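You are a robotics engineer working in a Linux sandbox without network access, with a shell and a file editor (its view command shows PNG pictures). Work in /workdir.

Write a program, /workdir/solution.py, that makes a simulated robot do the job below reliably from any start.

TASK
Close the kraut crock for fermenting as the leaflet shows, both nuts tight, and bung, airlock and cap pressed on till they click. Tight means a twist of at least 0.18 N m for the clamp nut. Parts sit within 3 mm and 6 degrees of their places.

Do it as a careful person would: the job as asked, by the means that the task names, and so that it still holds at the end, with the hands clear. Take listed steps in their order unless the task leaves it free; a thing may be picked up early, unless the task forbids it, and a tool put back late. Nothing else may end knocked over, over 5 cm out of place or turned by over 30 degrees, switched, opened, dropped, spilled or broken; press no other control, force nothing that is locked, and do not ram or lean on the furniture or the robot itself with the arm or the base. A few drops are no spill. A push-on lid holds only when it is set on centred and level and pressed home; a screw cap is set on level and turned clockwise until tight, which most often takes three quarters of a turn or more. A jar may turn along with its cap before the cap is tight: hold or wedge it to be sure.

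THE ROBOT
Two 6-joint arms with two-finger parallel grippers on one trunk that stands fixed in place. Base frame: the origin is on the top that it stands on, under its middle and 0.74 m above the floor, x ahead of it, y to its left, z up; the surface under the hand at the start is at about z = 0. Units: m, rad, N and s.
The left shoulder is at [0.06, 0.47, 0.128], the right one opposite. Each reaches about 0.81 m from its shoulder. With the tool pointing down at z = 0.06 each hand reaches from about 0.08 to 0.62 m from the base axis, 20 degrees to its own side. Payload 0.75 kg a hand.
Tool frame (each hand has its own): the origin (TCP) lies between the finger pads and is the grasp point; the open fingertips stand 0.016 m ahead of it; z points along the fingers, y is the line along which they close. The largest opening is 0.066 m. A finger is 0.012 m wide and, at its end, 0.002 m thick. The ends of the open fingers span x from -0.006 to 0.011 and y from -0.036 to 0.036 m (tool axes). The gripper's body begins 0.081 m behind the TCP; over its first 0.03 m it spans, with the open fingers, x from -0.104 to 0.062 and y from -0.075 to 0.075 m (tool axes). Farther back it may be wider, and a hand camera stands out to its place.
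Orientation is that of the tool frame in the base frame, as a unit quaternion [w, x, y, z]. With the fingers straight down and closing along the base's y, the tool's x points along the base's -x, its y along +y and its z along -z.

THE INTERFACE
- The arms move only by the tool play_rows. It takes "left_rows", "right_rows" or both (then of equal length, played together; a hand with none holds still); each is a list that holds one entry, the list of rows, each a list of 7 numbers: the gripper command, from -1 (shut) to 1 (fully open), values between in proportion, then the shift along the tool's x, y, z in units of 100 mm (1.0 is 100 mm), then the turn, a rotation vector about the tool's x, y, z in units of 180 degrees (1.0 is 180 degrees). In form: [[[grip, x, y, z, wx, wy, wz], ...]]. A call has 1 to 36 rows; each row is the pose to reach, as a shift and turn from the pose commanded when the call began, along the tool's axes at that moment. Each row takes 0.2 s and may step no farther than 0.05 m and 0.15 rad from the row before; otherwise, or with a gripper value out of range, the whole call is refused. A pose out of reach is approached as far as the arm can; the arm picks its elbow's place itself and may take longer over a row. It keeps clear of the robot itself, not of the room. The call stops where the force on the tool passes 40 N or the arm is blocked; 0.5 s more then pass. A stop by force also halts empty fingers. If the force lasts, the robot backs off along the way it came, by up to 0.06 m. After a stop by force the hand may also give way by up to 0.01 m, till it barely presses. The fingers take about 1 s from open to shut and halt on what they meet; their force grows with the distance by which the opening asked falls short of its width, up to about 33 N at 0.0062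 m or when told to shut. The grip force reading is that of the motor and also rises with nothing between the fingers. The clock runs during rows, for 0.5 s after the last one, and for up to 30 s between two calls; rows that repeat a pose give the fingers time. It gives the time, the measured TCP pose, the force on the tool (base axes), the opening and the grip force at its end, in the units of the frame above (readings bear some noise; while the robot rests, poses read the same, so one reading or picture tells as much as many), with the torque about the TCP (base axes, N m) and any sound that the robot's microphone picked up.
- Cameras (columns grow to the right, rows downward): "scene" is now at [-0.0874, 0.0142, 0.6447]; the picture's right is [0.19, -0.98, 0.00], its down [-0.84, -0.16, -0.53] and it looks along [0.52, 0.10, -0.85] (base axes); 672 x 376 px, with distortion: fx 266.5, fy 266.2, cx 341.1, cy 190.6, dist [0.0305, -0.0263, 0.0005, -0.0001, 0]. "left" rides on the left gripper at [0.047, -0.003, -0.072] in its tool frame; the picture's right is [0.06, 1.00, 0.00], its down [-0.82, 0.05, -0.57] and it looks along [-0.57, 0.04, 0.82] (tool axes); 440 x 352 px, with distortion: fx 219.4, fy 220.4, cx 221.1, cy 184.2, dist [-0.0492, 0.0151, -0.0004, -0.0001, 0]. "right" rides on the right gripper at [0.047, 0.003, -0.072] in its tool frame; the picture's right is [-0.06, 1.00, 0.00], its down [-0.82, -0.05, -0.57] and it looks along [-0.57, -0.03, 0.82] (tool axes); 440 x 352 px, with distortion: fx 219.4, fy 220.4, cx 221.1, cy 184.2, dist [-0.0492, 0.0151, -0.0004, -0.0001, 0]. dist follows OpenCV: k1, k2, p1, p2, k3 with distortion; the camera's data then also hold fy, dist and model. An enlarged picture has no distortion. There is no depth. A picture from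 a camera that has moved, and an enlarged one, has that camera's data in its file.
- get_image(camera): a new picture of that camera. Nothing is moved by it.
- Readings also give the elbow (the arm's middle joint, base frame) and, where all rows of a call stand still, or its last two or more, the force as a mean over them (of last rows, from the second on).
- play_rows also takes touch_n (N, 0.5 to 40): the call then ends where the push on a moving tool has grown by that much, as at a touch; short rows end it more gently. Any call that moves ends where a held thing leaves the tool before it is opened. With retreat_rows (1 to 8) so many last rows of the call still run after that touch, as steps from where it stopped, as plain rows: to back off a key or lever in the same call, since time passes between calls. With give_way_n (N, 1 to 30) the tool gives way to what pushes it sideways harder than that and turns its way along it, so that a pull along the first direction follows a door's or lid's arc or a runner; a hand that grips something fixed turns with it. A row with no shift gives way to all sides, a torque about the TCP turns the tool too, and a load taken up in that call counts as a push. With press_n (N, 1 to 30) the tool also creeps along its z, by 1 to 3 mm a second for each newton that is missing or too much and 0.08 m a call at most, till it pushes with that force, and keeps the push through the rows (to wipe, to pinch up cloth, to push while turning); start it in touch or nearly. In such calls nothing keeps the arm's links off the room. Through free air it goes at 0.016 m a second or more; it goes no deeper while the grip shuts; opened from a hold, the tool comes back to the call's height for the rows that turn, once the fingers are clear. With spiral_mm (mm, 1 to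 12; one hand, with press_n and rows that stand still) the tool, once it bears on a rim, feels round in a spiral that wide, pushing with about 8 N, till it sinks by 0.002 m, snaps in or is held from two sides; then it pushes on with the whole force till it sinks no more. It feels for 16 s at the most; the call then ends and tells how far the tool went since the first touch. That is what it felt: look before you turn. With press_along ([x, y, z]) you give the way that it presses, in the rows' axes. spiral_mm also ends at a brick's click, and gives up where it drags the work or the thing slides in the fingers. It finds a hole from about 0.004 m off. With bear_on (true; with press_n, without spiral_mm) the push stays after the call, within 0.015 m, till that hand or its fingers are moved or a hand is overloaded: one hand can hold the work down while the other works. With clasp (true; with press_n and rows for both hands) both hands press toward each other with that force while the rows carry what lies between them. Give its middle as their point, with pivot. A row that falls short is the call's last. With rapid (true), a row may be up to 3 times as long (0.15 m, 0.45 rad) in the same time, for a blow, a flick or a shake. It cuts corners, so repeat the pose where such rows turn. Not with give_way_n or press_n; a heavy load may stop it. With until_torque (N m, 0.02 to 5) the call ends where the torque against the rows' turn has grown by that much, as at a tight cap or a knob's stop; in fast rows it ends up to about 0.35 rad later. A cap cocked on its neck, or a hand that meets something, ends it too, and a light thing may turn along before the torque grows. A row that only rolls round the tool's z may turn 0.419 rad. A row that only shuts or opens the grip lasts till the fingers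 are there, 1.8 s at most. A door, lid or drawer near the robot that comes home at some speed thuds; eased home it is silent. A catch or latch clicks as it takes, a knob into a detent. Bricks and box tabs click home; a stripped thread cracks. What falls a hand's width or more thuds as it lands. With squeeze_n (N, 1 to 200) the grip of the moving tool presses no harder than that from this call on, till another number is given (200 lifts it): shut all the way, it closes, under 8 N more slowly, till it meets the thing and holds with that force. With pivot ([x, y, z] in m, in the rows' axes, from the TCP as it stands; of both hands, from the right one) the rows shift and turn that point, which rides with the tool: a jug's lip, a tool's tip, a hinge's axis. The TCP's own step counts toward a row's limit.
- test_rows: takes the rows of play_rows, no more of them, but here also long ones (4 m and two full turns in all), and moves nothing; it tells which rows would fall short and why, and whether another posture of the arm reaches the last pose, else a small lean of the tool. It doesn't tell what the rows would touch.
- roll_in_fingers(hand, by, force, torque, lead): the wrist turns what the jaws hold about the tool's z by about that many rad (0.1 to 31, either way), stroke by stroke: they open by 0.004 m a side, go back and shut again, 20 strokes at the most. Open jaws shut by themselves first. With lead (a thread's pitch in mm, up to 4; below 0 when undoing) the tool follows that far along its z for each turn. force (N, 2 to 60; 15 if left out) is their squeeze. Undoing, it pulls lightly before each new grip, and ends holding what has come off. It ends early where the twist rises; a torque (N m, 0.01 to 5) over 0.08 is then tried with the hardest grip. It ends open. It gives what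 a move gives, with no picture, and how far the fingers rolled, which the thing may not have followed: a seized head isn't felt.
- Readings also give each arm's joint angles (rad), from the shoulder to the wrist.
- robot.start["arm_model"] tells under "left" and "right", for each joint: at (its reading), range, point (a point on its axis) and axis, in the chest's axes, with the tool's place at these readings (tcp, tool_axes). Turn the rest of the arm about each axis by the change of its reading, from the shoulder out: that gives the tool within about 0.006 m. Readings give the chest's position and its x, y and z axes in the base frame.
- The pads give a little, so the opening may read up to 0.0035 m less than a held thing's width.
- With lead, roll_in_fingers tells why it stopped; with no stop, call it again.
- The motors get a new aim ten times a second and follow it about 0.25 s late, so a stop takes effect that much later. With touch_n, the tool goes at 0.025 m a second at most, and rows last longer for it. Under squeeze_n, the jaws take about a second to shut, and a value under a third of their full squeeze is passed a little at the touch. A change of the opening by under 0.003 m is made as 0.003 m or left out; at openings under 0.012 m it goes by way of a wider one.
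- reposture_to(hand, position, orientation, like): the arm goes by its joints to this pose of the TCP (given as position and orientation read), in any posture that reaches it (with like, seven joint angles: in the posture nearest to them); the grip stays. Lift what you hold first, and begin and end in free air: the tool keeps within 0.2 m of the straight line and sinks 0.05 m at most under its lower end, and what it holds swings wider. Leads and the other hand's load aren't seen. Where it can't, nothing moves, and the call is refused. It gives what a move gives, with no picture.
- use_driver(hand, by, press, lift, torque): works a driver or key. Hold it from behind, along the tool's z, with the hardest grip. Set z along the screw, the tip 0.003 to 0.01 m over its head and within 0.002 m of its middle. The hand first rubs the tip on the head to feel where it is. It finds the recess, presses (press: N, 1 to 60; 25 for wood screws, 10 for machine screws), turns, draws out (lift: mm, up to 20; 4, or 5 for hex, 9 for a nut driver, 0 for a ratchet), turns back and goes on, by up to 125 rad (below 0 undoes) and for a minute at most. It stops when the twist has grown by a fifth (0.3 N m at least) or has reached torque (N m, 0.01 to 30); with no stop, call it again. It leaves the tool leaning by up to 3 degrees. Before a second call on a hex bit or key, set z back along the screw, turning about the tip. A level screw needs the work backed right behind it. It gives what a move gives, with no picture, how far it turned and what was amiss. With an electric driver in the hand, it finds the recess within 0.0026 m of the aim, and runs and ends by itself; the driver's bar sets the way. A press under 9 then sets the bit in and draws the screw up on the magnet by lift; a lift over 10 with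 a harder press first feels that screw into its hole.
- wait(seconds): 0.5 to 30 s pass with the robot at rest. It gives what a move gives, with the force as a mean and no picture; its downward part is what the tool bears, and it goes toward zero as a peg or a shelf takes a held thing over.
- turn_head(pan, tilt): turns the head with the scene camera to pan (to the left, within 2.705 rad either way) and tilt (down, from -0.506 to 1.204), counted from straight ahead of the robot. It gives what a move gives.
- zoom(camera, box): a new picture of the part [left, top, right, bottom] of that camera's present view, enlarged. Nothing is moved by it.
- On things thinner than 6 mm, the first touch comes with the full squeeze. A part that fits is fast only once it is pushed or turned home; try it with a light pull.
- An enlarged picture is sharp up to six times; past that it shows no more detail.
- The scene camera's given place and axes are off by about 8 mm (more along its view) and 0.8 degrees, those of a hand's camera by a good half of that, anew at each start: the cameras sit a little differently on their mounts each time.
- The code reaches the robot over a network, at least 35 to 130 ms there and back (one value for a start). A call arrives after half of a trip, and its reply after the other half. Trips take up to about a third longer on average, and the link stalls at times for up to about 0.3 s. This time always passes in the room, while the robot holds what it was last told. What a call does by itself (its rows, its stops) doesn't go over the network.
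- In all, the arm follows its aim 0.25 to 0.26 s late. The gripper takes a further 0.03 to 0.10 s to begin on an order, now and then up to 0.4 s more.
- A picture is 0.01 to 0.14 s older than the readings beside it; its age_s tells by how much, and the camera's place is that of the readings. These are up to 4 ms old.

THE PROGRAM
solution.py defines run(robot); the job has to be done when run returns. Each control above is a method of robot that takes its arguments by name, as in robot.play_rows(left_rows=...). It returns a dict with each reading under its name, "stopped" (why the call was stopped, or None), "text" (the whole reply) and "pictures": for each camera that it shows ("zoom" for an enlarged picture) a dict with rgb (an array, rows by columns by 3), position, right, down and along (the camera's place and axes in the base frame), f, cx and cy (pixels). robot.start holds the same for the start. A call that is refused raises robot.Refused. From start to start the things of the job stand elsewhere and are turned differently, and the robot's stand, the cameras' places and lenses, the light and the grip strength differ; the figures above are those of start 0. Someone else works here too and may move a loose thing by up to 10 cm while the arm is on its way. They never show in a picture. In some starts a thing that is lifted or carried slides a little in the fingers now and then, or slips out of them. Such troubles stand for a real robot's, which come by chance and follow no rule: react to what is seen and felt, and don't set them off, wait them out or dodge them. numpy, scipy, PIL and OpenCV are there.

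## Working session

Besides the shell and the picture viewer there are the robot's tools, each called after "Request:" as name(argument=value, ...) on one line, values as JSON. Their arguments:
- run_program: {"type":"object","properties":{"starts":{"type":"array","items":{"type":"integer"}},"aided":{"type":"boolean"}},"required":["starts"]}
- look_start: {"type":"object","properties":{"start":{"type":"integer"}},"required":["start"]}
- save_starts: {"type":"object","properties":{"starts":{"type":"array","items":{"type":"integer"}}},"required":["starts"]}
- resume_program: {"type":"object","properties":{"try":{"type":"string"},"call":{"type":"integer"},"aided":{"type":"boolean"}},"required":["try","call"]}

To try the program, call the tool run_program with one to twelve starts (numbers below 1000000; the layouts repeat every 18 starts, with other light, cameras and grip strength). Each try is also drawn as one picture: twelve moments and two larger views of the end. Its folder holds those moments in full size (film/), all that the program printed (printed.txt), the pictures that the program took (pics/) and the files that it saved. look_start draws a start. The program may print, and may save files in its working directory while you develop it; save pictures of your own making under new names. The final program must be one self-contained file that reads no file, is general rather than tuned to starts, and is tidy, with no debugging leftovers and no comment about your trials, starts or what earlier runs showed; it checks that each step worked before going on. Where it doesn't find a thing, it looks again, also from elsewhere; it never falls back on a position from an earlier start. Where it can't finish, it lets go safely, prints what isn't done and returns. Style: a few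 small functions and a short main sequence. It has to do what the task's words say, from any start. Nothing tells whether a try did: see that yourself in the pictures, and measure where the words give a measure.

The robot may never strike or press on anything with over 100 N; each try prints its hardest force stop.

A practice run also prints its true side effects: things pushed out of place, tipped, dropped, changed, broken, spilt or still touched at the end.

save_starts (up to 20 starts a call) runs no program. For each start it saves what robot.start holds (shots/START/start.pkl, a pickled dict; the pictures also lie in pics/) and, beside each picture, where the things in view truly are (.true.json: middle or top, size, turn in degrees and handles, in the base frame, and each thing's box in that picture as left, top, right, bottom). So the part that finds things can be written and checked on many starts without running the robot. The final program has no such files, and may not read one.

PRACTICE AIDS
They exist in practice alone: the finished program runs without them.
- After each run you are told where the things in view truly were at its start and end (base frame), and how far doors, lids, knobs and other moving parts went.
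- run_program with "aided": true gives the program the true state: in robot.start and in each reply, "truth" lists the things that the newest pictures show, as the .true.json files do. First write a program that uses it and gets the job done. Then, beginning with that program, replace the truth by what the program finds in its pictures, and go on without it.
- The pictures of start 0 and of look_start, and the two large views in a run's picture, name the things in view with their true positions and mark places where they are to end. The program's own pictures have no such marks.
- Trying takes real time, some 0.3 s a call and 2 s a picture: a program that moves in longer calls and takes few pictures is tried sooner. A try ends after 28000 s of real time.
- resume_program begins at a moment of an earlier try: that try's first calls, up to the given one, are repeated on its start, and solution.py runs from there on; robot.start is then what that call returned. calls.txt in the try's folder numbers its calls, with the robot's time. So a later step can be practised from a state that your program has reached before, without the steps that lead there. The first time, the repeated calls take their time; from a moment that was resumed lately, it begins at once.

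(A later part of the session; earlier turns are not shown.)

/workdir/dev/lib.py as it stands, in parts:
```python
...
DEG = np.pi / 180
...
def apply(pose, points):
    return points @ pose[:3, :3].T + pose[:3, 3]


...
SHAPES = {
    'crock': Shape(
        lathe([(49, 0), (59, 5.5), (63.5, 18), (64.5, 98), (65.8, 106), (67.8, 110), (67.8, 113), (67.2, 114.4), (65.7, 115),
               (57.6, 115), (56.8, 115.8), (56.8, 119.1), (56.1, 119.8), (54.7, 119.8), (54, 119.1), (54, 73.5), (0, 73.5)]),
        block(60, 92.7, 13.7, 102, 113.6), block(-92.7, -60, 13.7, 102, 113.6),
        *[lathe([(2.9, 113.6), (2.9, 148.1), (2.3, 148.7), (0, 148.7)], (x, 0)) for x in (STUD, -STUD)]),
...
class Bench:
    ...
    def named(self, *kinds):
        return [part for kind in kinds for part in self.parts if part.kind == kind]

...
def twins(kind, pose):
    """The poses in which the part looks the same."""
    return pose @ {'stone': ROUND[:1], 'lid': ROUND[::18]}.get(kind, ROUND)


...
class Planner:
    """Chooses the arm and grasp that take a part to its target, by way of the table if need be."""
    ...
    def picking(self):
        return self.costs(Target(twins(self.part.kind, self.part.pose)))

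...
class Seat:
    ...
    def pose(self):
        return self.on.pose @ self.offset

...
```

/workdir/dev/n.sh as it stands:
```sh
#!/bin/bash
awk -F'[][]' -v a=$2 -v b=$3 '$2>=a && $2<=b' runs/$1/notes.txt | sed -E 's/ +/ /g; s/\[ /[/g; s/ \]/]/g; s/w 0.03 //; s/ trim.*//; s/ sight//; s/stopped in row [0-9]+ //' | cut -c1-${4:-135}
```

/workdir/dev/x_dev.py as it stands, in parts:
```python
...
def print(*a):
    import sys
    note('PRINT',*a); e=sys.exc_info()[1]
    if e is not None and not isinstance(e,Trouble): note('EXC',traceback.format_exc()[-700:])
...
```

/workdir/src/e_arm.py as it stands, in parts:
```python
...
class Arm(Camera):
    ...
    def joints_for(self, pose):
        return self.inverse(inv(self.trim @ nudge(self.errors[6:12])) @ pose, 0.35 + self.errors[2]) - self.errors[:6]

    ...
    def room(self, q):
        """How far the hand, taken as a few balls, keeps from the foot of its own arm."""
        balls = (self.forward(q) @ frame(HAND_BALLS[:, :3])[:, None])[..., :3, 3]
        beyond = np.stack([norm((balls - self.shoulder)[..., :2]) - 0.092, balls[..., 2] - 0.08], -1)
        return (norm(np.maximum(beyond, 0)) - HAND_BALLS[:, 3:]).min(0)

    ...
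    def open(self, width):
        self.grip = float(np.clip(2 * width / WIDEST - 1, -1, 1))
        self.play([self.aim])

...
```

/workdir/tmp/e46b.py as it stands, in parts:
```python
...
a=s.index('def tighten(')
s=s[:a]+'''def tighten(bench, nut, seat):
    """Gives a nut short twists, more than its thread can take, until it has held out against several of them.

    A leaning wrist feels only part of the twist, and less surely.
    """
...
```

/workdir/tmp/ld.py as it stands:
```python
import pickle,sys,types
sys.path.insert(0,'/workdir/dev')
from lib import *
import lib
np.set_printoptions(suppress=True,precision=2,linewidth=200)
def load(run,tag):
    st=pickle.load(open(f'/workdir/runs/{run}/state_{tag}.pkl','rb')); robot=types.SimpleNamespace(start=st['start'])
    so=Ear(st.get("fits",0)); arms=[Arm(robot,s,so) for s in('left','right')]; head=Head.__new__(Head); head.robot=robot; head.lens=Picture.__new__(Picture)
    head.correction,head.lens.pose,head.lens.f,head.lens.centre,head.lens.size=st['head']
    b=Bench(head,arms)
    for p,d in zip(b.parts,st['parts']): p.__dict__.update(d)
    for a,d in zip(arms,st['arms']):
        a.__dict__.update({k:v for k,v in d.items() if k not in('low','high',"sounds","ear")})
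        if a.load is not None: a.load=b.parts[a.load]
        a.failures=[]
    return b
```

```bash
cd /workdir && sed -n 160,180p runs/046_start161/notes.txt | cut -c1-260; cat > tmp/p47.py <<'E'
import sys; sys.path.insert(0,'tmp')
from ld import *
for run,tag in(('044_start143','bung'),('046_start161','bung')):
    b=load(run,tag); part=b.named('cup')[0]; a=b.arms[1]; pl=Planner(b,part)
    print(run,part.pose[:3,3]*1e3,part.pose[:3,2],a.errors[:6]/DEG,a.errors[6:9]*1e3)
    tw=twins('cup',part.pose); T=tw[:,None]@pl.grasps; c=pl.picking[1]
    for i in np.argsort(c.ravel())[:46:3]:
        t=T.reshape(-1,4,4)[i]; q=a.joints_for(t)
        print('  c %.1f'%c.ravel()[i],'z',t[:3,2],'x',t[:3,0],'q',q,'room %.0f'%(a.room(q[None])[0]*1e3))
d=pickle.load(open('runs/044_start143/log.pkl','rb'))
for m in d['moves']:
    if 1185<m['call']<1208 and 'q' in m: print(m['call'],m['side'],m['q'],m['tool'][:3,3],m['tool'][:3,2],m['reply']['right_grip_width'],'room %.0f'%(a.room(m['aim'][None])[0]*1e3))
E
python3 tmp/p47.py
```

```text
[1189] SOUND heard: snap
[1189]   press 12 [ 0.2 -0.3  1.3] Fz 25.0
[1191] XP press_top -> 1
[1194]  sight bung l 0.88 0.9 own 0.88/0.90 [  1.1  -1.  148.3] mis [ 0.2 -0.9  0.6] trim [-0.4  0.3 -0.8]
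[1194] == saved bung 1799 s cpu 202
[1205] TEST right hand would fall short: row 27 (row 27: the arm would meet the robot's body; short by 0.021 m and 0.0 rad; no clear posture reaches the last pose from here)
[1206] TEST right hand would fall short: row 24, 25 (row 24: the arm would meet the robot's body; short by 0.009 m and 0.105 rad; no clear posture reaches the last pose from here)
[1207] TEST right hand would fall short: row 28 (row 28: the arm would meet the robot's body; short by 0.021 m and 0.0 rad; no clear posture reaches the last pose from here)
[1208] TEST right hand would fall short: row 28 (row 28: the arm would meet the robot's body; short by 0.012 m and 0.0 rad; no clear posture reaches the last pose from here)
[1209] TEST right hand would fall short: row 29 (row 29: the arm would meet the robot's body; short by 0.021 m and 0.0 rad; no clear posture reaches the last pose from here)
[1210] TEST right hand would fall short: row 29 (row 29: the arm would meet the robot's body; short by 0.022 m and 0.0 rad; no clear posture reaches the last pose from here)
[1210] PRINT trying again: no clear way for the arm
[1217] TEST right hand would fall short: row 27 (row 27: the arm would meet the robot's body; short by 0.021 m and 0.0 rad; no clear posture reaches the last pose from here)
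[1218] TEST right hand would fall short: row 24, 25 (row 24: the arm would meet the robot's body; short by 0.009 m and 0.105 rad; no clear posture reaches the last pose from here)
[1219] TEST right hand would fall short: row 28 (row 28: the arm would meet the robot's body; short by 0.021 m and 0.0 rad; no clear posture reaches the last pose from here)
[1220] TEST right hand would fall short: row 28 (row 28: the arm would meet the robot's body; short by 0.012 m and 0.0 rad; no clear posture reaches the last pose from here)
[1221] TEST right hand would fall short: row 29 (row 29: the arm would meet the robot's body; short by 0.021 m and 0.0 rad; no clear posture reaches the last pose from here)
[1222] TEST right hand would fall short: row 29 (row 29: the arm would meet the robot's body; short by 0.022 m and 0.0 rad; no clear posture reaches the last pose from here)
[1222] PRINT trying again: no clear way for the arm
[1229] TEST right hand would fall short: row 27 (row 27: the arm would meet the robot's body; short by 0.021 m and 0.0 rad; no clear posture reaches the last pose from here)
[1230] TEST right hand would fall short: row 24, 25 (row 24: the arm would meet the robot's body; short by 0.009 m and 0.105 rad; no clear posture reaches the last pose from here)
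044_start143 [ 128.38 -361.68   16.38] [ 0.99  0.1  -0.  ] [-0.55 -0.54  0.01  1.73  0.31 -1.05] [14.91  3.41  0.86]
  c 4.5 z [-0.22 -0.35 -0.91] x [-0.97 -0.01  0.24] q [ 0.9  -0.08  2.5  -0.08  1.15  0.91] room 7
  c 4.7 z [-0.4  -0.2  -0.89] x [-0.91 -0.02  0.42] q [ 0.69 -0.06  2.5   0.08  1.16  0.58] room 5
  c 4.9 z [-0.48 -0.2  -0.85] x [-0.87 -0.    0.49] q [0.65 0.01 2.46 0.11 1.21 0.53] room 6
  c 5.3 z [-0.14 -0.35 -0.93] x [-0.99 -0.04  0.16] q [ 0.97 -0.12  2.54 -0.13  1.11  0.98] room 4
  c 5.6 z [-0.57 -0.06 -0.82] x [-0.81 -0.08  0.57] q [0.51 0.03 2.47 0.22 1.22 0.28] room 4
  c 6.0 z [-0.31 -0.35 -0.88] x [ 0.95 -0.02 -0.32] q [ 0.86 -0.04  2.48 -0.03  1.19 -2.29] room 4
  c 6.1 z [-0.47 -0.34 -0.81] x [ 0.88 -0.08 -0.47] q [ 0.76  0.06  2.42  0.05  1.28 -2.41] room 5
  c 6.4 z [-0.32 -0.2  -0.93] x [ 0.94  0.04 -0.34] q [ 0.75 -0.14  2.55  0.06  1.11 -2.49] room 1
  c 6.5 z [-0.48 -0.2  -0.85] x [ 0.87  0.   -0.49] q [ 0.66 -0.01  2.47  0.12  1.22 -2.6 ] room 2
  c 6.6 z [-0.65  0.07 -0.75] x [-0.75 -0.19  0.63] q [0.38 0.09 2.47 0.3  1.26 0.03] room 3
  c 6.7 z [-0.63 -0.2  -0.75] x [ 0.77 -0.03 -0.63] q [ 0.59  0.12  2.4   0.16  1.32 -2.68] room 3
  c 7.0 z [-0.05 -0.35 -0.94] x [-0.99 -0.07  0.08] q [ 1.04 -0.16  2.57 -0.18  1.08  1.07] room 0
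  c 7.5 z [-0.57 -0.06 -0.82] x [ 0.81  0.08 -0.57] q [ 0.51  0.01  2.48  0.22  1.23 -2.86] room 0
  c 7.9 z [-0.7  -0.07 -0.71] x [ 0.7   0.07 -0.71] q [ 0.47  0.15  2.41  0.24  1.34 -2.91] room 2
  c 8.5 z [-0.24 -0.19 -0.95] x [ 0.97  0.05 -0.25] q [ 0.81 -0.19  2.58  0.02  1.07 -2.41] room -4
  c 8.7 z [-0.05 -0.35 -0.94] x [ 0.99  0.07 -0.08] q [ 1.06 -0.17  2.58 -0.17  1.08 -2.05] room -3
046_start161 [ 178.85 -366.44   16.36] [-1.   -0.05 -0.  ] [-0.59 -0.33 -0.04  1.73  0.17 -1.09] [-2.18 -2.15  0.28]
  c 14.7 z [-0.24 -0.34 -0.91] x [-0.97  0.04  0.24] q [ 0.95 -0.12  2.55 -0.04  1.15  0.96] room -11
  c 15.0 z [-0.16 -0.34 -0.93] x [-0.99  0.01  0.16] q [ 1.02 -0.17  2.58 -0.09  1.12  1.05] room -11
  c 16.0 z [-0.33 -0.18 -0.93] x [-0.94  0.02  0.34] q [ 0.78 -0.18  2.59  0.08  1.11  0.7 ] room -14
  c 16.4 z [-0.57 -0.17 -0.81] x [-0.82  0.06  0.56] q [0.63 0.02 2.5  0.17 1.24 0.52] room -13
  c 17.3 z [-0.41 -0.33 -0.85] x [ 0.91 -0.1  -0.4 ] q [ 0.84 -0.04  2.5   0.05  1.22 -2.31] room -14
  c 17.4 z [-0.56 -0.31 -0.77] x [ 0.83 -0.16 -0.54] q [ 0.74  0.07  2.45  0.11  1.31 -2.42] room -14
  c 17.7 z [-0.24 -0.34 -0.91] x [ 0.97 -0.04 -0.24] q [ 0.97 -0.14  2.56 -0.03  1.15 -2.16] room -15
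  c 18.8 z [-0.25 -0.18 -0.95] x [-0.97  0.    0.25] q [ 0.84 -0.24  2.62  0.04  1.07  0.78] room -18
  c 18.9 z [-0.57 -0.17 -0.81] x [ 0.82 -0.06 -0.56] q [ 0.64  0.    2.5   0.18  1.25 -2.61] room -16
  c 18.9 z [-0.64 -0.16 -0.75] x [ 0.77 -0.08 -0.63] q [ 0.6   0.07  2.47  0.2   1.3  -2.66] room -16
  c 19.2 z [-0.76 -0.15 -0.63] x [ 0.65 -0.1  -0.75] q [ 0.54  0.2   2.41  0.23  1.39 -2.73] room -15
  c 20.8 z [-0.64 -0.03 -0.77] x [ 0.77  0.03 -0.64] q [ 0.5   0.03  2.52  0.26  1.26 -2.87] room -18
  c 22.3 z [-0.5  -0.02 -0.87] x [ 0.87  0.04 -0.5 ] q [ 0.56 -0.13  2.59  0.23  1.16 -2.79] room -19
  c 24.7 z [-0.34 -0.02 -0.94] x [-0.94 -0.04  0.34] q [ 0.64 -0.26  2.65  0.18  1.05  0.46] room -23
  c 26.3 z [ 0.02 -0.34 -0.94] x [1.   0.05 0.  ] q [ 1.21 -0.24  2.64 -0.19  1.08 -1.87] room -21
  c 33.3 z [-0.26 -0.01 -0.97] x [-0.97 -0.04  0.26] q [ 0.69 -0.33  2.69  0.15  1.01  0.54] room -27
1187 left [ 0.   -0.4   1.9   0.    1.63 -0.  ] [0.3  0.48 0.25] [ 0.01 -0.01 -1.  ] 0.05 room 196
1194 right [-0.   -0.4   1.9  -0.    1.64  0.  ] [ 0.32 -0.46  0.25] [ 0.01  0.03 -1.  ] 0.0472 room 196
1197 right [ 0.53  0.12  2.3   0.2   1.58 -2.7 ] [ 0.19 -0.35  0.07] [-0.75 -0.18 -0.64] 0.0472 room 5
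1199 right [ 0.53  0.12  2.3   0.2   1.58 -2.7 ] [ 0.18 -0.35  0.07] [-0.75 -0.18 -0.64] 0.0472 room 5
1200 right [ 0.5   0.17  2.32  0.2   1.52 -2.72] [ 0.19 -0.36  0.05] [-0.75 -0.17 -0.64] 0.0472 room 4
1201 right [ 0.5   0.23  2.33  0.2   1.45 -2.74] [ 0.19 -0.36  0.03] [-0.76 -0.16 -0.63] 0.0472 room 3
1202 right [ 0.5   0.23  2.34  0.2   1.42 -2.74] [ 0.19 -0.36  0.03] [-0.75 -0.16 -0.65] 0.0472 room 8
1203 right [ 0.5   0.24  2.34  0.2   1.42 -2.74] [ 0.19 -0.36  0.03] [-0.75 -0.16 -0.64] 0.0472 room 5
1204 right [ 0.5   0.24  2.34  0.2   1.42 -2.74] [ 0.19 -0.36  0.03] [-0.75 -0.16 -0.64] 0.0472 room 7
1205 right [ 0.5   0.24  2.34  0.2   1.42 -2.74] [ 0.19 -0.36  0.03] [-0.75 -0.16 -0.64] 0.0318 room 7
1206 right [ 0.5   0.09  2.31  0.19  1.58 -2.69] [ 0.19 -0.36  0.07] [-0.74 -0.16 -0.65] 0.0318 room 8
```

```bash
cd /workdir && grep -n "again1\|PRINT\|picked" runs/046_start157/notes.txt | tail -22 | cut -c1-160; cat > tmp/p48.py <<'E'
import sys; sys.path.insert(0,'tmp')
from ld import *
b=load('046_start157','exc')
for p in b.parts: print(p.kind,None if p.pose is None else (p.middle*1e3,p.pose[:3,2],p.pose[:3,0]),p.fitted,p.not_at[:1])
b=load('046_start157','ready')
for p in b.parts: print(p.kind,None if p.pose is None else (p.middle*1e3,p.pose[:3,2]))
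E
python3 tmp/p48.py; ls runs/046_start157 | head -30
```

```text
71:[675] picked nut left cost 3.0 lean 30 w 26.6 [-0.9 -0.9  1.5  0.4  0.4  0.1]
72:[700] picked nut left cost 0.2 lean 1 w 26.6 [-0.4  1.   1.7 -1.1 -0.1 -0.4]
90:[824] PRINT trying again: the arm was held up: stopped in row 6 (left hand): the held thing left the tool; the commanded pose is now the measured one
95:[861] PRINT trying again: missed the nut
101:[908] PRINT trying again: missed the bung
102:[927] PRINT trying again: the bung is not where it was
103:[965] picked nut left cost 12.6 lean 48 w 25.9 [-0.2 -0.4  2.6 -1.  -0.2 -0.5]
104:[999] picked nut right cost 1.4 lean 18 w 26.6 [-0.6  1.9  3.   1.   0.1 -0.2]
160:[1345] PRINT trying again: the arm was held up: stopped in row 1 (left hand): the held thing left the tool; the commanded pose is now the measured one
215:[1683] == saved again1 2359 s cpu 301
216:[1702] PRINT trying again: no way to grip the bung where it seems to be
217:[1810] PRINT trying again: no way to grip the bung where it seems to be
218:[1920] PRINT trying again: no way to grip the bung where it seems to be
219:[2030] PRINT trying again: the bung is not to be found
220:[2139] PRINT trying again: no way to grip the bung where it seems to be
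221:[2248] PRINT trying again: no way to grip the bung where it seems to be
222:[2356] PRINT trying again: no way to grip the bung where it seems to be
223:[2464] PRINT trying again: no way to grip the bung where it seems to be
224:[2573] PRINT trying again: the bung is not to be found
225:[2682] PRINT trying again: no way to grip the bung where it seems to be
226:[2790] PRINT trying again: no way to grip the bung where it seems to be
227:[2899] PRINT trying again: no way to grip the bung where it seems to be
leaflet (array([673.34,   7.26, 136.56]), array([-0.,  0.,  1.]), array([-0.01, -1.  ,  0.  ])) False ()
crock (array([404.81,  49.14,  74.42]), array([-0.,  0.,  1.]), array([ 0.25,  0.97, -0.  ])) False ()
holder (array([ 288.78, -121.51,   11.65]), array([0., 0., 1.]), array([ 0., -1.,  0.])) False ()
lid (array([405.09,  48.3 , 135.87]), array([-0.,  0.,  1.]), array([ 0.26,  0.97, -0.  ])) True ()
grid (array([404.81,  48.44,  93.67]), array([-0.,  0.,  1.]), array([ 0.25,  0.97, -0.  ])) True ()
seal (array([405.59,  48.95, 119.02]), array([-0.,  0.,  1.]), array([ 0.24,  0.97, -0.  ])) True ()
stone (array([375.26,  54.9 ,  93.71]), array([-0.,  0.,  1.]), array([ 0.28,  0.96, -0.  ])) True ()
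stone (array([434.59,  40.39,  93.73]), array([-0.,  0.,  1.]), array([-0.24, -0.97,  0.  ])) True ()
cap (array([ 212.23, -326.65,    6.36]), array([-0.,  0.,  1.]), array([1., 0., 0.])) False ()
bell (array([ 294.93, -283.11,   14.32]), array([-0.,  0.,  1.]), array([ 1., -0.,  0.])) False ()
nut (array([424.95, 126.58, 143.27]), array([-0.,  0.,  1.]), array([ 0.25,  0.97, -0.  ])) True ()
nut (array([384.63, -28.26, 142.17]), array([-0.,  0.,  1.]), array([ 0.25,  0.97, -0.  ])) True ()
bung None False (array([ 0.68, -0.19,  0.01]),)
cup (array([ 156.29, -157.47,   16.5 ]), array([ 0.99,  0.14, -0.  ]), array([-0., -0., -1.])) False ()
leaflet (array([673.34,   7.26, 136.56]), array([-0.,  0.,  1.]))
crock (array([401.06,  42.46,  74.35]), array([0., 0., 1.]))
holder (array([ 288.78, -121.51,   11.65]), array([0., 0., 1.]))
lid (array([ 450.46, -179.01,   12.5 ]), array([0., 0., 1.]))
grid (array([194.96, 147.52,  19.  ]), array([0., 0., 1.]))
seal (array([268.05, 393.18,   5.71]), array([-0., -0.,  1.]))
stone (array([486.62, 232.8 ,  14.94]), array([ 0., -0.,  1.]))
stone (array([457.98, 366.81,  14.92]), array([0., 0., 1.]))
cap (array([ 212.23, -326.65,    6.36]), array([-0.,  0.,  1.]))
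bell (array([ 294.93, -283.11,   14.32]), array([-0.,  0.,  1.]))
nut (array([ 97.34, -11.96,   7.82]), array([ 0., -0.,  1.]))
nut (array([506.19,  40.83,   7.71]), array([-0.,  0.,  1.]))
bung (array([542.38,  60.38,  11.19]), array([-0.,  0.,  1.]))
cup (array([ 156.29, -157.47,   16.5 ]), array([ 0.99,  0.14, -0.  ]))
calls.txt
film
film.png
log.pkl
notes.txt
pics
printed.txt
solution.py
state_again1.pkl
state_chk1.pkl
state_chk2.pkl
state_exc.pkl
state_grid.pkl
state_lid.pkl
state_ready.pkl
state_run1.pkl
state_run2.pkl
state_seal.pkl
state_start1.pkl
state_stone1.pkl
state_stone2.pkl
state_tight1.pkl
state_tight2.pkl
```

```bash
cd /workdir && dev/n.sh 046_start157 790 1000; python3 dev/mv.py 046_start157 835 912; cat dev/mv.py; cat > tmp/p48.py <<'E'
import sys; sys.path.insert(0,'tmp')
from ld import *
d=pickle.load(open('runs/046_start157/log.pkl','rb'))
for l in d['log']:
    if l['kinds'][0]=='bung' and 900<l['call']<1830 and l['q']>.45: T=l['poses'][0]; print(l['call'],'%.2f'%l['q'],apply(T,SHAPES['bung'].middle)*1e3,T[:3,2])
E
python3 tmp/p48.py
```

```text
[799] h 139.7 turns 3.44 T 0.05
[801] nut l 0.97 0.87 own 1.00/0.00 [80. -0.6 145.8] mis [0.6 -2.2 0.5]
[814] h 138.3 turns 4.30 T 0.09
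[816] nut l 0.99 0.9 own 1.00/0.00 [79.9 -0.6 145.1] mis [0.6 -2.9 0.6]
[823] STOP (left hand): the held thing left the tool
[824] PRINT trying again: the arm was held up: (left hand): the held thing left the tool; the commanded pose is now the measured one
[837] stroke left 25 0.0
[839] nut l 0.68 0.87 own 0.66/1.00 [80.1 -0.6 144.1] mis [0.6 -3.9 0.3]
[855] h 136.7 turns 4.96 T 0.06
[857] nut l 0.83 0.85 own 0.94/1.00 [79.9 -0.6 144.2] mis [0.6 -3.8 0.9]
[861] PRINT trying again: missed the nut
[874] stroke left 21 0.0
[876] nut l 0.83 0.88 own 0.73/1.00 [80. -0.2 143.6] mis [0.2 -4.4 0.4]
[886] h 136.2 turns 5.10 T 0.09
[888] nut l 0.9 0.86 own 0.99/0.56 [80.1 0.1 144.6] mis [0.1 -3.4 0.7]
[889] == saved start1 1237 s cpu 162
[908] PRINT trying again: missed the bung
[927] PRINT trying again: the bung is not where it was
[965] picked nut left cost 12.6 lean 48 w 25.9 [-0.2 -0.4 2.6 -1. -0.2 -0.5]
[999] picked nut right cost 1.4 lean 18 w 26.6 [-0.6 1.9 3. 1. 0.1 -0.2]
835 l 1 p 302 464 241 | q 1 -39 190 0 163 1 | aim-q -1 -19 -6 2 0 1 | sag 0 2 -1 -2 2 1 | F 7 -1 2 w 42 
837 l 15 p 407 128 178 | q -79 41 114 1 154 -132 | aim-q 0 -8 4 1 -5 -2 | sag 0 2 -1 -2 2 1 | F 1 -1 5 w 42 
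840 l 3 p 407 129 159 | q -80 43 119 1 148 -133 | aim-q 1 -4 0 -3 -3 -4 | sag 1 -1 1 -3 2 1 | F 2 -1 6 w 42 
841 l 15 p 408 131 160 | q -79 43 118 1 149 -133 | aim-q -1 -23 0 -1 -5 -1 | sag 2 0 1 -3 2 1 | F 4 -5 3 w 42 
842 l 15 p 407 130 157 | q -79 43 119 1 148 -133 | aim-q -1 -24 -4 0 -3 -1 | sag 1 0 4 -3 -2 -1 | F -5 6 -4 w 42 
843 l 15 p 408 130 159 | q -79 43 119 1 148 -133 | aim-q -1 -22 -3 -2 -2 -1 | sag 1 0 2 -3 -2 -1 | F -4 6 -3 w 42 
844 l 15 p 407 130 157 | q -80 42 120 1 148 -133 | aim-q -1 -22 -8 0 1 -1 | sag 0 0 4 -3 -3 -1 | F 4 -6 2 w 42 
845 l 15 p 407 130 156 | q -80 42 120 1 147 -133 | aim-q 0 -23 -11 -1 1 2 | sag 0 0 1 -3 -2 -1 | F -2 4 -4 w 42 
846 l 1 p 407 130 156 | q -80 42 120 1 148 -133 | aim-q 0 -23 -10 -1 0 2 | sag 0 0 1 -3 -2 -1 | F -11 12 -6 w 27 
847 play_rows
848 play_rows
849 l 53 p 409 132 156 | q -79 43 120 1 147 286 | aim-q -4 -24 -6 -5 2 5 | sag 0 0 1 -3 -2 -1 | F -1 5 0 w 27 
850 l 2 p 409 132 156 | q -79 43 120 1 147 286 | aim-q 0 -23 -5 -3 -2 -1 | sag 0 0 1 -3 -2 -1 | F 5 -6 2 w 27 
851 l 1 p 409 131 156 | q -79 43 120 1 147 286 | aim-q -1 -24 -3 3 -4 -3 | sag 0 0 1 -3 -2 -1 | F 5 -5 2 w 42 
852 l 2 p 409 132 158 | q -79 42 119 1 148 286 | aim-q 0 -22 -19 -3 9 -1 | sag 0 0 1 -3 -2 -1 | F -5 4 -5 w 42 
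853 play_rows
854 play_rows
855 l 53 p 409 132 159 | q -79 42 119 1 148 -132 | aim-q 1 -23 -5 -3 -2 -7 | sag 0 0 -3 -3 1 -1 | F 3 -2 1 w 42 
858 l 15 p 405 131 160 | q -80 42 118 1 150 -136 | aim-q -1 -22 -5 0 -2 -1 | sag 0 0 -3 -3 1 -1 | F -8 8 -5 w 42 
859 l 15 p 404 130 159 | q -80 42 119 1 149 -136 | aim-q 0 -22 -6 1 1 -2 | sag 0 0 0 -3 -2 -2 | F 1 -1 -2 w 42 
860 l 15 p 404 131 159 | q -80 42 119 1 150 -136 | aim-q 0 -23 -3 1 -3 0 | sag 1 0 1 -3 -1 -1 | F 2 -3 2 w 42 
861 l 1 p 403 130 161 | q -80 42 118 1 151 -136 | aim-q 1 -24 6 3 -13 0 | sag 1 0 1 -3 -1 -1 | F -2 1 0 w 0 
862 l 1 p 405 130 161 | q -80 42 118 1 150 -136 | aim-q 0 -24 5 -1 -8 0 | sag 1 0 1 -3 -1 -1 | F 2 -2 2 w 8 
863 l 7 p 404 131 211 | q -80 43 100 1 167 -136 | aim-q 0 -1 -19 -1 8 0 | sag 1 0 1 -3 -1 -1 | F -14 13 -9 w 8 
865 l 15 p 304 468 237 | q 0 -39 190 -1 163 -1 | aim-q 6 -26 -2 -1 0 12 | sag 1 2 -3 -3 0 -1 | F 11 -1 6 w 8 
866 reposture_to
872 l 1 p 303 462 241 | q 0 -39 190 -1 163 0 | aim-q 3 -23 -3 -1 0 5 | sag 2 0 -2 0 3 4 | F 9 0 5 w 42 
874 l 15 p 407 132 180 | q -79 40 116 1 153 -64 | aim-q -1 -7 6 -1 -8 0 | sag 2 0 -2 0 3 4 | F 1 -1 7 w 42 
877 l 4 p 405 131 158 | q -80 41 121 1 148 -65 | aim-q 0 -6 3 -5 -6 -2 | sag 2 -1 2 -2 1 4 | F 1 -1 6 w 42 
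878 l 15 p 406 133 157 | q -79 41 121 1 148 -65 | aim-q 0 -23 -6 -2 -2 0 | sag 2 -1 3 -2 0 3 | F 0 0 -3 w 42 
879 l 15 p 405 131 158 | q -80 41 121 1 148 -65 | aim-q 0 -23 -4 2 -3 1 | sag 0 -1 2 -2 -2 1 | F 0 -1 -1 w 42 
880 l 15 p 406 131 156 | q -80 41 122 1 147 -65 | aim-q 0 -23 -9 0 2 1 | sag 2 -1 2 -2 -4 2 | F 9 -9 5 w 42 
881 l 1 p 406 133 156 | q -79 41 122 1 147 -65 | aim-q -2 -21 -12 0 4 0 | sag 2 -1 2 -2 -4 2 | F -5 6 -1 w 27 
882 l 15 p 407 134 156 | q -79 41 122 1 147 21 | aim-q -1 -24 -4 -2 -5 9 | sag 2 -1 2 -2 -4 2 | F 1 -1 0 w 27 
883 l 2 p 407 134 156 | q -79 41 122 1 147 21 | aim-q 2 -24 -4 -2 -4 2 | sag 2 -1 2 -2 -4 2 | F -3 3 0 w 27 
884 l 1 p 407 134 156 | q -79 41 122 1 147 21 | aim-q 2 -24 -4 -2 -4 2 | sag 2 -1 2 -2 -4 2 | F 3 -3 0 w 42 
885 l 2 p 406 134 158 | q -79 41 122 1 148 21 | aim-q 2 -23 -18 0 6 1 | sag 2 -1 2 -2 -4 2 | F 1 -1 -2 w 42 
886 l 15 p 406 134 159 | q -79 41 121 1 148 -64 | aim-q 1 -25 -5 1 -4 -5 | sag 2 -1 -2 -2 -2 2 | F 3 -4 1 w 42 
889 l 3 p 407 134 180 | q -79 41 115 1 155 -64 | aim-q 0 -23 -10 -1 2 3 | sag 2 -1 -2 -2 -2 2 | F -7 6 -8 w 42 
891 l 17 p 307 467 240 | q 0 -39 189 -1 164 0 | aim-q 6 -25 9 0 -1 9 | sag 2 -1 0 -2 -3 2 | F 11 -2 4 w 42 
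892 reposture_to
898 l 1 p 301 462 242 | q 0 -39 190 -1 164 0 | aim-q 1 -23 -1 0 -2 5 | sag 3 -1 4 1 -5 4 | F 10 0 4 w 45 
900 l 19 p 541 69 74 | q -56 80 91 -47 112 -191 | aim-q 1 5 -38 -3 9 -9 | sag 3 -1 4 1 -5 4 | F -17 12 0 w 45 
902 l 1 p 541 69 74 | q -56 80 91 -47 112 -191 | aim-q 1 3 -35 -3 8 -8 | sag 3 8 -11 1 5 -1 | F -16 12 -1 w 45 
903 l 3 p 544 63 57 | q -57 85 89 -47 110 -191 | aim-q 2 1 -29 -6 9 1 | sag 3 8 -11 1 5 -1 | F -18 11 1 w 45 
904 l 4 p 544 63 34 | q -57 88 90 -48 108 -189 | aim-q 5 -11 -2 -9 -6 11 | sag 4 10 -14 0 10 -1 | F -13 7 2 w 45 
905 l 4 p 543 63 29 | q -57 88 91 -48 107 -188 | aim-q 4 -4 -12 -7 4 4 | sag 4 6 -8 -3 5 3 | F -12 8 1 w 45 
906 l 4 p 543 63 28 | q -57 89 91 -49 107 -188 | aim-q 4 -6 -6 -5 0 1 | sag 4 6 -8 -3 5 3 | F -4 1 5 w 45 
907 l 2 p 545 63 33 | q -57 89 89 -48 109 -188 | aim-q 2 -24 2 -4 -8 4 | sag 4 6 -8 -3 5 3 | F -13 8 -2 w 45 
908 l 1 p 545 63 33 | q -57 88 89 -48 108 -188 | aim-q 2 -23 0 -5 -5 3 | sag 4 6 -8 -3 5 3 | F -4 3 1 w 0 
909 l 1 p 545 63 33 | q -57 89 89 -48 108 -188 | aim-q 2 -23 1 -5 -5 3 | sag 4 6 -8 -3 5 3 | F -5 3 0 w 8 
910 l 7 p 532 73 79 | q -57 77 95 -47 114 -190 | aim-q 2 -47 -10 1 9 -6 | sag 4 6 -8 -3 5 3 | F 21 -14 -3 w 8 
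912 l 18 p 302 465 244 | q 1 -39 189 0 165 1 | aim-q -4 -25 1 3 0 -1 | sag 4 3 -9 -3 4 1 | F 11 -2 3 w 8 
import sys; sys.path.insert(0,'/workdir/dev')
from util import *
run,a,b=sys.argv[1],int(sys.argv[2]),int(sys.argv[3])
for m in pickle.load(open(f'/workdir/runs/{run}/log.pkl','rb'))['moves']:
    if a<=m['call']<=b:
        if 'side' not in m: print(m['call'],m['name']); continue
        s=m['side']; r=m['reply']; I=lambda v,k=1e3:' '.join('%d'%round(x*k) for x in v)
        print(m['call'],s[0],m['rows'],'p',I(m['tool'][:3,3]),'| q',I(m['q'],100),'| aim-q',I(m['aim']-m['q']),'| sag',I(m['sag']),'| F',I(r[s+'_force'],1),'w',I([r[s+'_grip_width']]),(r.get('stopped') or '')[-60:])
901 0.75 [543.51  55.12  13.81] [-0.  0.  1.]
1699 0.56 [468.17  75.63  13.34] [0.73 0.69 0.  ]
1716 0.53 [457.59  70.01  13.32] [-0.76 -0.65  0.  ]
1737 0.47 [ -6.58 -78.6   13.22] [-0.44  0.9   0.  ]
1807 0.55 [ 681.45 -204.5    13.26] [-0.02 -1.    0.  ]
1807 1.00 [ 676.1  -193.38   13.24] [ 0.02  1.   -0.  ]
```

```bash
cd /workdir && for d in runs/04[046]_start*; do echo "$d $(grep 'sight lid' $d/notes.txt | sed -E 's/.*mis (\[[^]]*\]).*/\1/' | tr -s ' ' | tr '\n' ' ' | cut -c1-200)"; done; for d in runs/038_start67 runs/040_start121 runs/044_start139; do echo $d; grep "picked\|PRINT" $d/notes.txt | cut -c1-100; done
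```

```text
runs/040_start109 [ 0.3 47.1 0.9] [ 1.8 31.7 0.4] [ 0.4 29.3 0.5] [ 0.3 17.2 1.2] [ 1. -0.3 0.7] 
runs/040_start110 [ 2.5 42.2 0.9] [ 1.1 29.9 0.1] [ 0.9 13.4 1.4] [ 1. -0.3 0.2] 
runs/040_start111 [ 2.1 36.8 0.7] [ 0.6 30.4 0.3] [ 0.7 17.3 1. ] [1.2 0.1 0.2] 
runs/040_start113 [ 1.8 39.3 2.3] [ 2. 29.9 0.6] [ 0.6 28.3 1.3] [ 0.7 16.9 1.5] [0.9 0.6 0.6] 
runs/040_start114 [ 2.4 36.6 0.9] [ 2. 30.8 0.3] [ 0.1 28.5 0.8] [ 1. 17.8 1. ] [ 0.7 -0.5 0.4] 
runs/040_start115 [ 3. 44.4 1.1] [ 1.2 35.6 0.7] [ 1. 15.6 1.1] [ 0.1 -0.1 0.2] 
runs/040_start116 [ 0.1 39.4 0.5] [ 2.9 39.2 0.5] [ 2.8 28.2 0.4] [ 0.5 27.3 0.6] [ 0.6 19.9 0.5] [ 1. -0.7 0.2] 
runs/040_start117 [ 0.9 43.5 0.6] [ 1.1 31.8 0.2] [ 0.7 18.6 0.7] [ 0.9 -0.2 0.2] 
runs/040_start121 [ 0.7 39.9 0.1] [ 1.2 29.3 0.5] [ 0.5 16.6 1.3] [ 0.5 -0.3 0.5] 
runs/040_start122 [ 2.6 37.7 0.2] [ 0.7 30.4 0.3] [ 1.1 16.4 0.2] [ 1.5 -0.8 0.3] 
runs/040_start123 [ 2.1 33.1 1.5] [ 2. 33.4 1.5] [ 0.4 28.2 0.5] [ 0.5 14.2 1.5] [0.8 0.4 0.2] 
runs/040_start124 [ 3.2 39.2 0.5] [ 0.2 29.8 0.2] [ 1. 19.3 0.6] [ 1.2 -0.4 0.2] 
runs/044_start126 [ 2.7 40.1 0.5] [ 0.3 33.4 0.2] [ 0.4 19.7 1. ] [ 0.9 -0. 0.2] 
runs/044_start129 [ 1.2 38.2 0.5] [ 1.3 38.1 0.5] [ 1.1 18.1 1. ] [1.3 0.2 0.2] 
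runs/044_start130 [ 1.7 36.2 0.4] [ 1.9 36.2 0.3] [ 0.6 28.1 0.3] [ 1.1 17.1 0.7] [ 1.2 -0.3 0.3] 
runs/044_start131 [ 0.8 35.2 4.4] [ 1.9 31.2 0.7] [ 0.3 28.8 0.5] [ 1.3 22.8 2.7] [ 0.6 31.4 2.9] [ 1.3 32.2 0.2] [ 0.2 18.2 0.8] [ 1. -0.1 0.3] 
runs/044_start132 [ 1.7 39.3 0.3] [ 1.3 30.2 0.8] [ 0.6 16.8 0.3] [ 0.3 -0.1 0.3] 
runs/044_start134 [ 1.6 39.4 0.5] [ 0.7 30.1 0.5] [ 0.5 15.8 1.3] [ 0.7 -0.3 0.2] 
runs/044_start136 [ 0.9 38.4 0.3] [ 0.9 38.4 0.4] [ 1.3 19.5 0.6] [ 0.8 -0.1 0.2] 
runs/044_start137 [ 3.7 37.8 0.2] [ 1.5 32. 0.5] [ 0.3 16.7 0.8] [ 0.5 -0.2 0.3] 
runs/044_start138 [ 2.7 40. 0.7] [ 1.1 27.2 1.9] [ 0.8 19.1 0.4] [0.8 0.4 0.6] 
runs/044_start139 [ 0.6 40.7 0.7] [ 0.3 33.7 0.3] [ 0.8 18.3 0.8] [1. 0. 0.4] 
runs/044_start142 [ 0.7 39.4 0.3] [ 1.2 31.6 0.4] [ 1.2 18. 0.9] [ 1.1 -0.2 0.3] 
runs/044_start143 [ 3.6 38.2 0.7] [ 1.2 30.6 0.5] [ 0.8 18.4 0.9] [0.9 0.2 0.5] 
runs/046_start156 [ 0.9 47.9 0.5] [ 1.3 32.2 0.2] [ 1.3 22.1 3.5] [ 3.3 -0.1 0.9] 
runs/046_start157 [ 2.2 39.1 0.5] [ 1.1 30.3 0.3] [ 1. 19.2 0.9] [0.9 0.1 0.4] 
runs/046_start158 [ 2.1 37.6 0.3] [ 0.3 31.5 0.2] [ 1.1 19.1 1.5] [ 1.4 -0.8 0.5] 
runs/046_start159 [ 0.4 34.2 0.7] [ 1.1 30.7 0.4] [ 0.4 19.2 0.6] [ 1.1 -0.1 0.3] 
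runs/046_start160 [ 1.6 40. 0.5] [ 1. 31.9 0.3] [ 0.5 15.3 1.2] [ 0.4 -0.5 0.2] 
runs/046_start161 [ 1.6 41.1 0.4] [ 0.6 29.6 0.1] [ 0.9 16.6 0.9] [ 1.5 -0.2 0.5] 
runs/046_start162 [ 2.2 39.5 0.7] [ 1.2 33.4 0.5] [ 0.6 17.9 0.9] [ 0.9 -0.1 0.1] 
runs/046_start163 [ 2. 49.8 1.1] [ 1.2 33.2 0.4] [ 1.5 16.2 0.6] [ 1.3 -0.5 0.2] 
runs/046_start164 [ 2.3 39.2 0.2] [ 1.3 30.2 0.5] [ 0.8 20.7 0.9] [ 0.6 -0.3 0.2] 
runs/046_start165 [ 0.8 40.5 2.4] [ 1.2 32.2 0. ] [ 1. 20.2 0.4] [ 1.3 -0.4 0.2] 
runs/046_start166 [ 0.6 40.5 0.4] [ 1.4 30.8 0.4] [ 1.4 18.1 0.6] [ 1.3 -0.2 0.2] 
runs/046_start167 [ 1.5 38.9 0.5] [ 1.4 34.2 0.3] [ 0.9 16.3 1.2] [ 1. -0.1 0.6] 
runs/038_start67
[93] picked grid left cost 1.3 lean 11 w 12.4 [-0.4  1.   1.6  0.7  0.2 -0.3]
[152] picked stone left cost 1.2 lean 9 w 14.9 [-0.6 -0.3  1.9  0.1  0.4  0.2]
[206] picked stone left cost 2.7 lean 10 w 14.9 [ 0.1  0.5  0.7  0.2  0.1 -0.2]
[300] picked seal left cost 3.3 lean 0 w 8.3 [-0.7 -0.5  0.6 -0.1 -0.2 -0.2]
[349] picked lid right cost 2.1 lean 10 w 43.0 [-0.1 -1.  -2.1 -0.7 -0.1 -0.8]
[385] picked lid left cost 1.0 lean 10 w 43.2 [-0.9 -0.1  1.  -0.3  0.3  0. ]
[438] picked nut left cost 3.0 lean 30 w 26.6 [-1.6 -0.5  1.3  0.1  0.1 -0.1]
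[463] picked nut left cost 0.2 lean 1 w 26.8 [-0.4 -1.   1.5 -0.5 -0.6  0. ]
[648] picked bung left cost 8.3 lean 29 w 26.6 [-0.1  0.6  0.7 -0.2  0.2 -0.3]
[680] picked nut left cost 12.5 lean 49 w 26.6 [-1.1 -0.7  0.5  0.1  0.2 -0.2]
[712] picked nut right cost 1.4 lean 20 w 26.7 [-1.8 -1.5 -0.2  0.2 -0.2  0. ]
[1437] picked bung left cost 1.6 lean 19 w 26.6 [ 0.1  0.5  1.1  0.1 -0.2 -0.1]
[1505] picked cup right cost 6.5 lean 5 w 31.6 [-1.1 -0.1 -0.7 -0.1  0.2 -0.1]
[1537] picked cup left cost 5.4 lean 50 w 31.6 [-3.8  0.6 -1.8  0.1  0.2 -0.4]
[1587] picked bell right cost 3.5 lean 0 w 21.0 [-0.8  2.3  1.3  1.9  1.   0.7]
[1615] picked bell left cost 2.7 lean 29 w 20.8 [-0.1 -1.  -0.7 -4.2 -0.3 -0.9]
[1660] picked cap right cost 3.2 lean 1 w 38.9 [-1.9  1.2  0.6 -0.4  0.4 -0.2]
[1695] picked cap left cost 2.3 lean 21 w 38.9 [ 0.8 -0.5  0.2 -1.5 -0.8  0.3]
runs/040_start121
[97] picked grid left cost 1.3 lean 11 w 12.5 [-0.1  1.  -0.2  0.8  0.2 -0.3]
[159] picked stone left cost 1.3 lean 10 w 14.7 [ 0.1  0.4  1.4  0.4 -0.6 -0.3]
[212] picked stone left cost 2.6 lean 10 w 14.8 [ 0.1  0.9  1.1  0.4  0.3 -0.2]
[307] picked seal left cost 3.2 lean 1 w 8.1 [-0.1 -0.3  0.1 -0.1  0.7  0. ]
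[348] picked lid right cost 2.0 lean 11 w 43.3 [ 0.5 -1.7  0.4 -0.5 -0.5  0.1]
[383] picked lid left cost 1.0 lean 9 w 43.3 [-1.6 -0.6  1.7  0.   0.2 -0. ]
[429] picked nut left cost 3.0 lean 30 w 26.5 [-0.8 -0.2  0.4 -0.1  0.3 -0.4]
[454] picked nut left cost 0.2 lean 0 w 26.7 [-0.1 -0.5 -0.7  0.  -0.  -0.4]
[620] picked bung left cost 8.3 lean 29 w 26.5 [ 0.1 -1.3  2.5 -0.3 -0.  -0.1]
[654] picked nut left cost 12.2 lean 50 w 26.6 [-0.2 -0.3  0.7 -0.1  0.2 -0.2]
[688] picked nut right cost 1.4 lean 20 w 26.7 [-0.6  0.3 -0.2 -0.   0.1  0. ]
[1421] picked bung left cost 1.6 lean 10 w 26.5 [-1.3  0.2  1.7  0.1 -0.1 -0. ]
[1478] PRINT trying again: the cup lies otherwise than it seemed
[1493] PRINT trying again: the cup lies otherwise than it seemed
[1508] PRINT trying again: the cup lies otherwise than it seemed
[1523] PRINT trying again: the cup lies otherwise than it seemed
[1538] PRINT trying again: the cup lies otherwise than it seemed
[1553] PRINT trying again: the cup lies otherwise than it seemed
[1568] PRINT trying again: the cup lies otherwise than it seemed
[1583] PRINT trying again: the cup lies otherwise than it seemed
[1599] PRINT trying again: the cup lies otherwise than it seemed
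[1615] PRINT trying again: the cup lies otherwise than it seemed
[1630] PRINT trying again: the cup lies otherwise than it seemed
[1645] PRINT trying again: the cup lies otherwise than it seemed
runs/044_start139
[94] picked grid left cost 1.3 lean 9 w 12.6 [ 0.4 -2.   1.8 -1.1 -0.5  0.3]
[150] picked stone left cost 1.2 lean 9 w 15.0 [-1.1  0.4  1.7  0.4  0.2  0.1]
[207] picked stone left cost 2.7 lean 21 w 15.0 [-0.2 -0.6 -0.6  0.2 -0.5  0.1]
[293] picked seal left cost 3.3 lean 1 w 8.2 [-0.2 -0.1 -0.6 -0.   0.7 -0.3]
[340] picked lid right cost 2.1 lean 11 w 42.8 [ 0.2 -1.5  1.8 -0.3 -0.2  0.1]
[373] picked lid left cost 1.0 lean 10 w 43.2 [-0.   0.2  0.2  0.5 -0.1  0. ]
[418] picked nut left cost 3.0 lean 30 w 26.5 [-0.4  0.   1.4 -0.1 -0.1 -0.1]
[444] picked nut left cost 0.2 lean 1 w 26.5 [ 0.1  0.4  1.3  0.3 -0.3 -0.3]
[601] picked bung left cost 8.2 lean 29 w 26.5 [-0.  -0.9  0.  -0.2  0.1  0. ]
[631] picked nut left cost 12.4 lean 49 w 26.5 [-0.2 -0.7 -0.  -0.3  0.5 -0.2]
[666] picked nut right cost 1.4 lean 20 w 26.9 [-0.5  0.1 -0.2 -0.5  0.4  0. ]
[1369] picked bung left cost 1.7 lean 20 w 26.5 [ 0.3 -0.4  0.4  0.1 -0.5 -0.8]
[1438] picked cup right cost 6.6 lean 5 w 31.6 [-0.6  0.4 -0.9  0.3  0.3 -0.2]
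[1471] picked cup left cost 5.4 lean 49 w 32.0 [-2.9  0.7 -0.9  1.   0.6  0.3]
[1523] picked bell right cost 2.6 lean 1 w 21.1 [ 1.8  1.7  0.9  0.5 -0.5  0. ]
[1553] picked bell left cost 1.8 lean 20 w 20.7 [ 0.3 -0.3  0.8  0.  -0.3  0.6]
[1600] picked cap right cost 2.8 lean 0 w 38.8 [-0.1  0.  -0.8 -0.2  0.3 -0.1]
[1635] picked cap left cost 1.9 lean 20 w 38.8 [ 0.5  0.4 -0.5  1.  -0.2 -0.1]
```

```bash
cd /workdir && grep -n "lid" runs/046_start156/notes.txt | cut -c1-170 | head; grep -n "STUD\b\|^LID\|'lid'\|'crock'" src/b_shapes.py; sed -n 60,124p src/b_shapes.py
```

```text
47:[437] picked lid right cost 2.9 lean 29 w 43.2 [ 0.3  0.4  1.1 -0.2  0.3 -0.2]
48:[472] picked lid left cost 0.1 lean 1 w 43.2 [-0.2  0.1 -2.5  0.2  0.3  0.1]
49:[476]  sight lid l 0.88 0.82 own 0.88/0.97 [ -0.8  -0.3 183.7] mis [ 0.9 47.9  0.5] trim [ 1.1 -1.5 -0.2]
50:[479]  sight lid l 0.9 0.81 own 0.90/0.96 [ -0.5  -1.2 168. ] mis [ 1.3 32.2  0.2] trim [ 1.4 -1.2 -0.2]
51:[490]  sight lid l 0.91 0.84 own 0.91/0.97 [ -0.2   1.3 157.9] mis [ 1.3 22.1  3.5] trim [ 1.2 -1.6 -0.3]
52:[497]  sight lid l 0.24 0.51 own 0.25/0.40 [  3.1   1.1 135.7] mis [ 3.3 -0.1  0.9] trim [ 1.9 -2.5 -0.3]
53:[497] PRINT trying again: the lid does not sit right
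76:STUD = 80
78:    'crock': Shape(
82:        *[lathe([(2.9, 113.6), (2.9, 148.1), (2.3, 148.7), (0, 148.7)], (x, 0)) for x in (STUD, -STUD)]),
90:    'lid': Shape(loft(*[at_height([(94, 17), *arc(69, 17), (-94, 17), (-94, -17), *-arc(69, 17), (94, -17)], z) for z in (0, 11.4)]),
91:                 lathe([(21.8, 11.4), (21.8, 25), (10, 25), (10, 11.4)]), bore(3.7, 11.4, STUD), bore(3.7, 11.4, -STUD)),
        edges = edges[(edges[:, 2] * edges[:, 3]).sum(1) < 0.99999]
        self.quads, self.normals = faces[:, :4], faces[:, 4]
        self.points, self.along, self.sides = edges[:, :2].mean(1), edges[:, 1] - edges[:, 0], edges[:, 2:]
        self.sharp = ((edges[:, 2] * edges[:, 3]).sum(1) < 0.3) & creases
        corners = faces[:, 0]
        self.cloud = corners[np.unique(np.round(corners / 0.005), axis=0, return_index=True)[1]]
        self.middle = (corners.min(0) + corners.max(0)) / 2
        self.radius = norm(corners - self.middle).max()
        self.area = np.cross(faces[:, 2] - faces[:, 0], faces[:, 3] - faces[:, 1])[:, 2].clip(0).sum() / 2

    def edges_within(self, radius):
        inner, kept = copy.copy(self), norm(self.points[:, :2]) < radius * MM
        inner.points, inner.along, inner.sides, inner.sharp = (a[kept] for a in (self.points, self.along, self.sides, self.sharp))
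        return inner


STUD = 80
SHAPES = {
    'crock': Shape(
        lathe([(49, 0), (59, 5.5), (63.5, 18), (64.5, 98), (65.8, 106), (67.8, 110), (67.8, 113), (67.2, 114.4), (65.7, 115),
               (57.6, 115), (56.8, 115.8), (56.8, 119.1), (56.1, 119.8), (54.7, 119.8), (54, 119.1), (54, 73.5), (0, 73.5)]),
        block(60, 92.7, 13.7, 102, 113.6), block(-92.7, -60, 13.7, 102, 113.6),
        *[lathe([(2.9, 113.6), (2.9, 148.1), (2.3, 148.7), (0, 148.7)], (x, 0)) for x in (STUD, -STUD)]),
    'holder': Shape(block(-60, 60, 25, 0, 23.3), bore(10.6, 23.3, -30), bore(5.6, 23.3, 30)),
    'leaflet': Shape(loft(*[[(x, -98, 4), (x, 53, 4), (x, 53, 265)] for x in (-210, 210)], step=10)),
    'grid': Shape(lathe([(0, 0), (51, 0), (51, 3.8), (7, 3.8), (7, 36), (6.4, 37.4), (5, 38), (0, 38)])),
    'stone': Shape(loft(*[at_height(arc(50 - bevel, 9.15 + bevel, 15), z) for bevel, z in ((0.9, 0), (0, 0.9), (0, 14.25), (0.75, 15))]),
                   lathe([(7.75, 15), (7.75, 27.9), (7, 29.7), (5.15, 30.5), (0, 30.5)], (0, 28.15))),
    'seal': Shape(lathe([(57.8, 4), (57.8, 0.7), (58.5, 0), (65.9, 0), (66.6, 0.7), (66.6, 7.2), (65.9, 7.9), (58.5, 7.9),
                         (57.8, 7.2), (57.8, 4)])),
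    'lid': Shape(loft(*[at_height([(94, 17), *arc(69, 17), (-94, 17), (-94, -17), *-arc(69, 17), (94, -17)], z) for z in (0, 11.4)]),
                 lathe([(21.8, 11.4), (21.8, 25), (10, 25), (10, 11.4)]), bore(3.7, 11.4, STUD), bore(3.7, 11.4, -STUD)),
    'nut': Shape(lathe([(3.1, 5), (3.1, 0), (7, 0), (7, 4), (13.4, 4), (14, 4.6), (14, 14.4), (13.4, 15), (3.1, 15), (3.1, 10)])),
    'bung': Shape(lathe([(0, 0), (8.6, 0), (9.5, 12.2), (15, 12.2), (15, 22.4), (14.2, 23.2), (4.7, 23.2), (4.7, 18)])),
    'cup': Shape(lathe([(0, 0), (4, 0), (4.95, 2), (4.95, 19.2), (15.5, 19.2), (16.5, 20.2), (16.5, 59), (13.7, 59),
                        (13.7, 21), (4.95, 21), (4.95, 51), (2.9, 51), (2.9, 47)]),
                 lathe([(16.4, 36.95), (16.55, 36.95), (16.55, 38.45), (16.4, 38.45)])),
    'bell': Shape(lathe([(0, 0), (10.75, 0), (10.75, 28.2), (9.75, 29.2), (0, 29.2)])),
    'cap': Shape(lathe([(0, 0), (19.85, 0), (19.85, 10.3), (18.85, 11.3), (0, 11.3)])),
}

# Deep in the crock, a stone's round edge can't be told from the foot of the wall.
SUNK_STONE = SHAPES['stone'].edges_within(46)
DRUM = Shape(lathe([(0, -150), (71, -150), (71, -8), (0, -8)]))
ARM_BASE = Shape(lathe([(0, 0), (106, 0), (106, 12), (72, 12), (72, 100), (50, 160), (0, 160)]))
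POST = Shape(lathe([(0, 0), (45, 0), (45, 10), (0, 10)]), loft(oblong(-25, 25, -25, 25, 0), oblong(-90, -45, -22, 22, 480), step=9))
HAND = Shape(block(-30, 30, 75, -110, -70, 16), block(36, 62, 16, -110, -63, 12), block(-115, -30, 28, -135, -82, 16),
             block(-40, 40, 40, -240, -110, 22))


def finger(back):
    """The finger on the +y side, from its tip to `back` along the tool's z."""
    tip = np.array([(-1.75, 0, 16), (8.16, 0, 16), (8.16, 1.6, 16), (-1.75, 1.6, 16)])
    knuckle = np.array([(-11, 1.6, -20), (14, 1.6, -20), (15.5, 17, -20), (-6, 12, -20)])
    skin = loft(tip + (knuckle - tip) * (16 - back) / 36, tip, step=2 if back > -30 else 8)
    return [Shape(s, creases=False) for s in (skin, skin[:, ::-1] * (1, -1, 1))]


FINGER_TIPS, FINGERS = finger(-20), finger(-60)


def fingers(shapes, tool, opening):
    return [(shape, tool @ frame((0, side * opening / 2, 0))) for shape, side in zip(shapes, (1, -1))]
```

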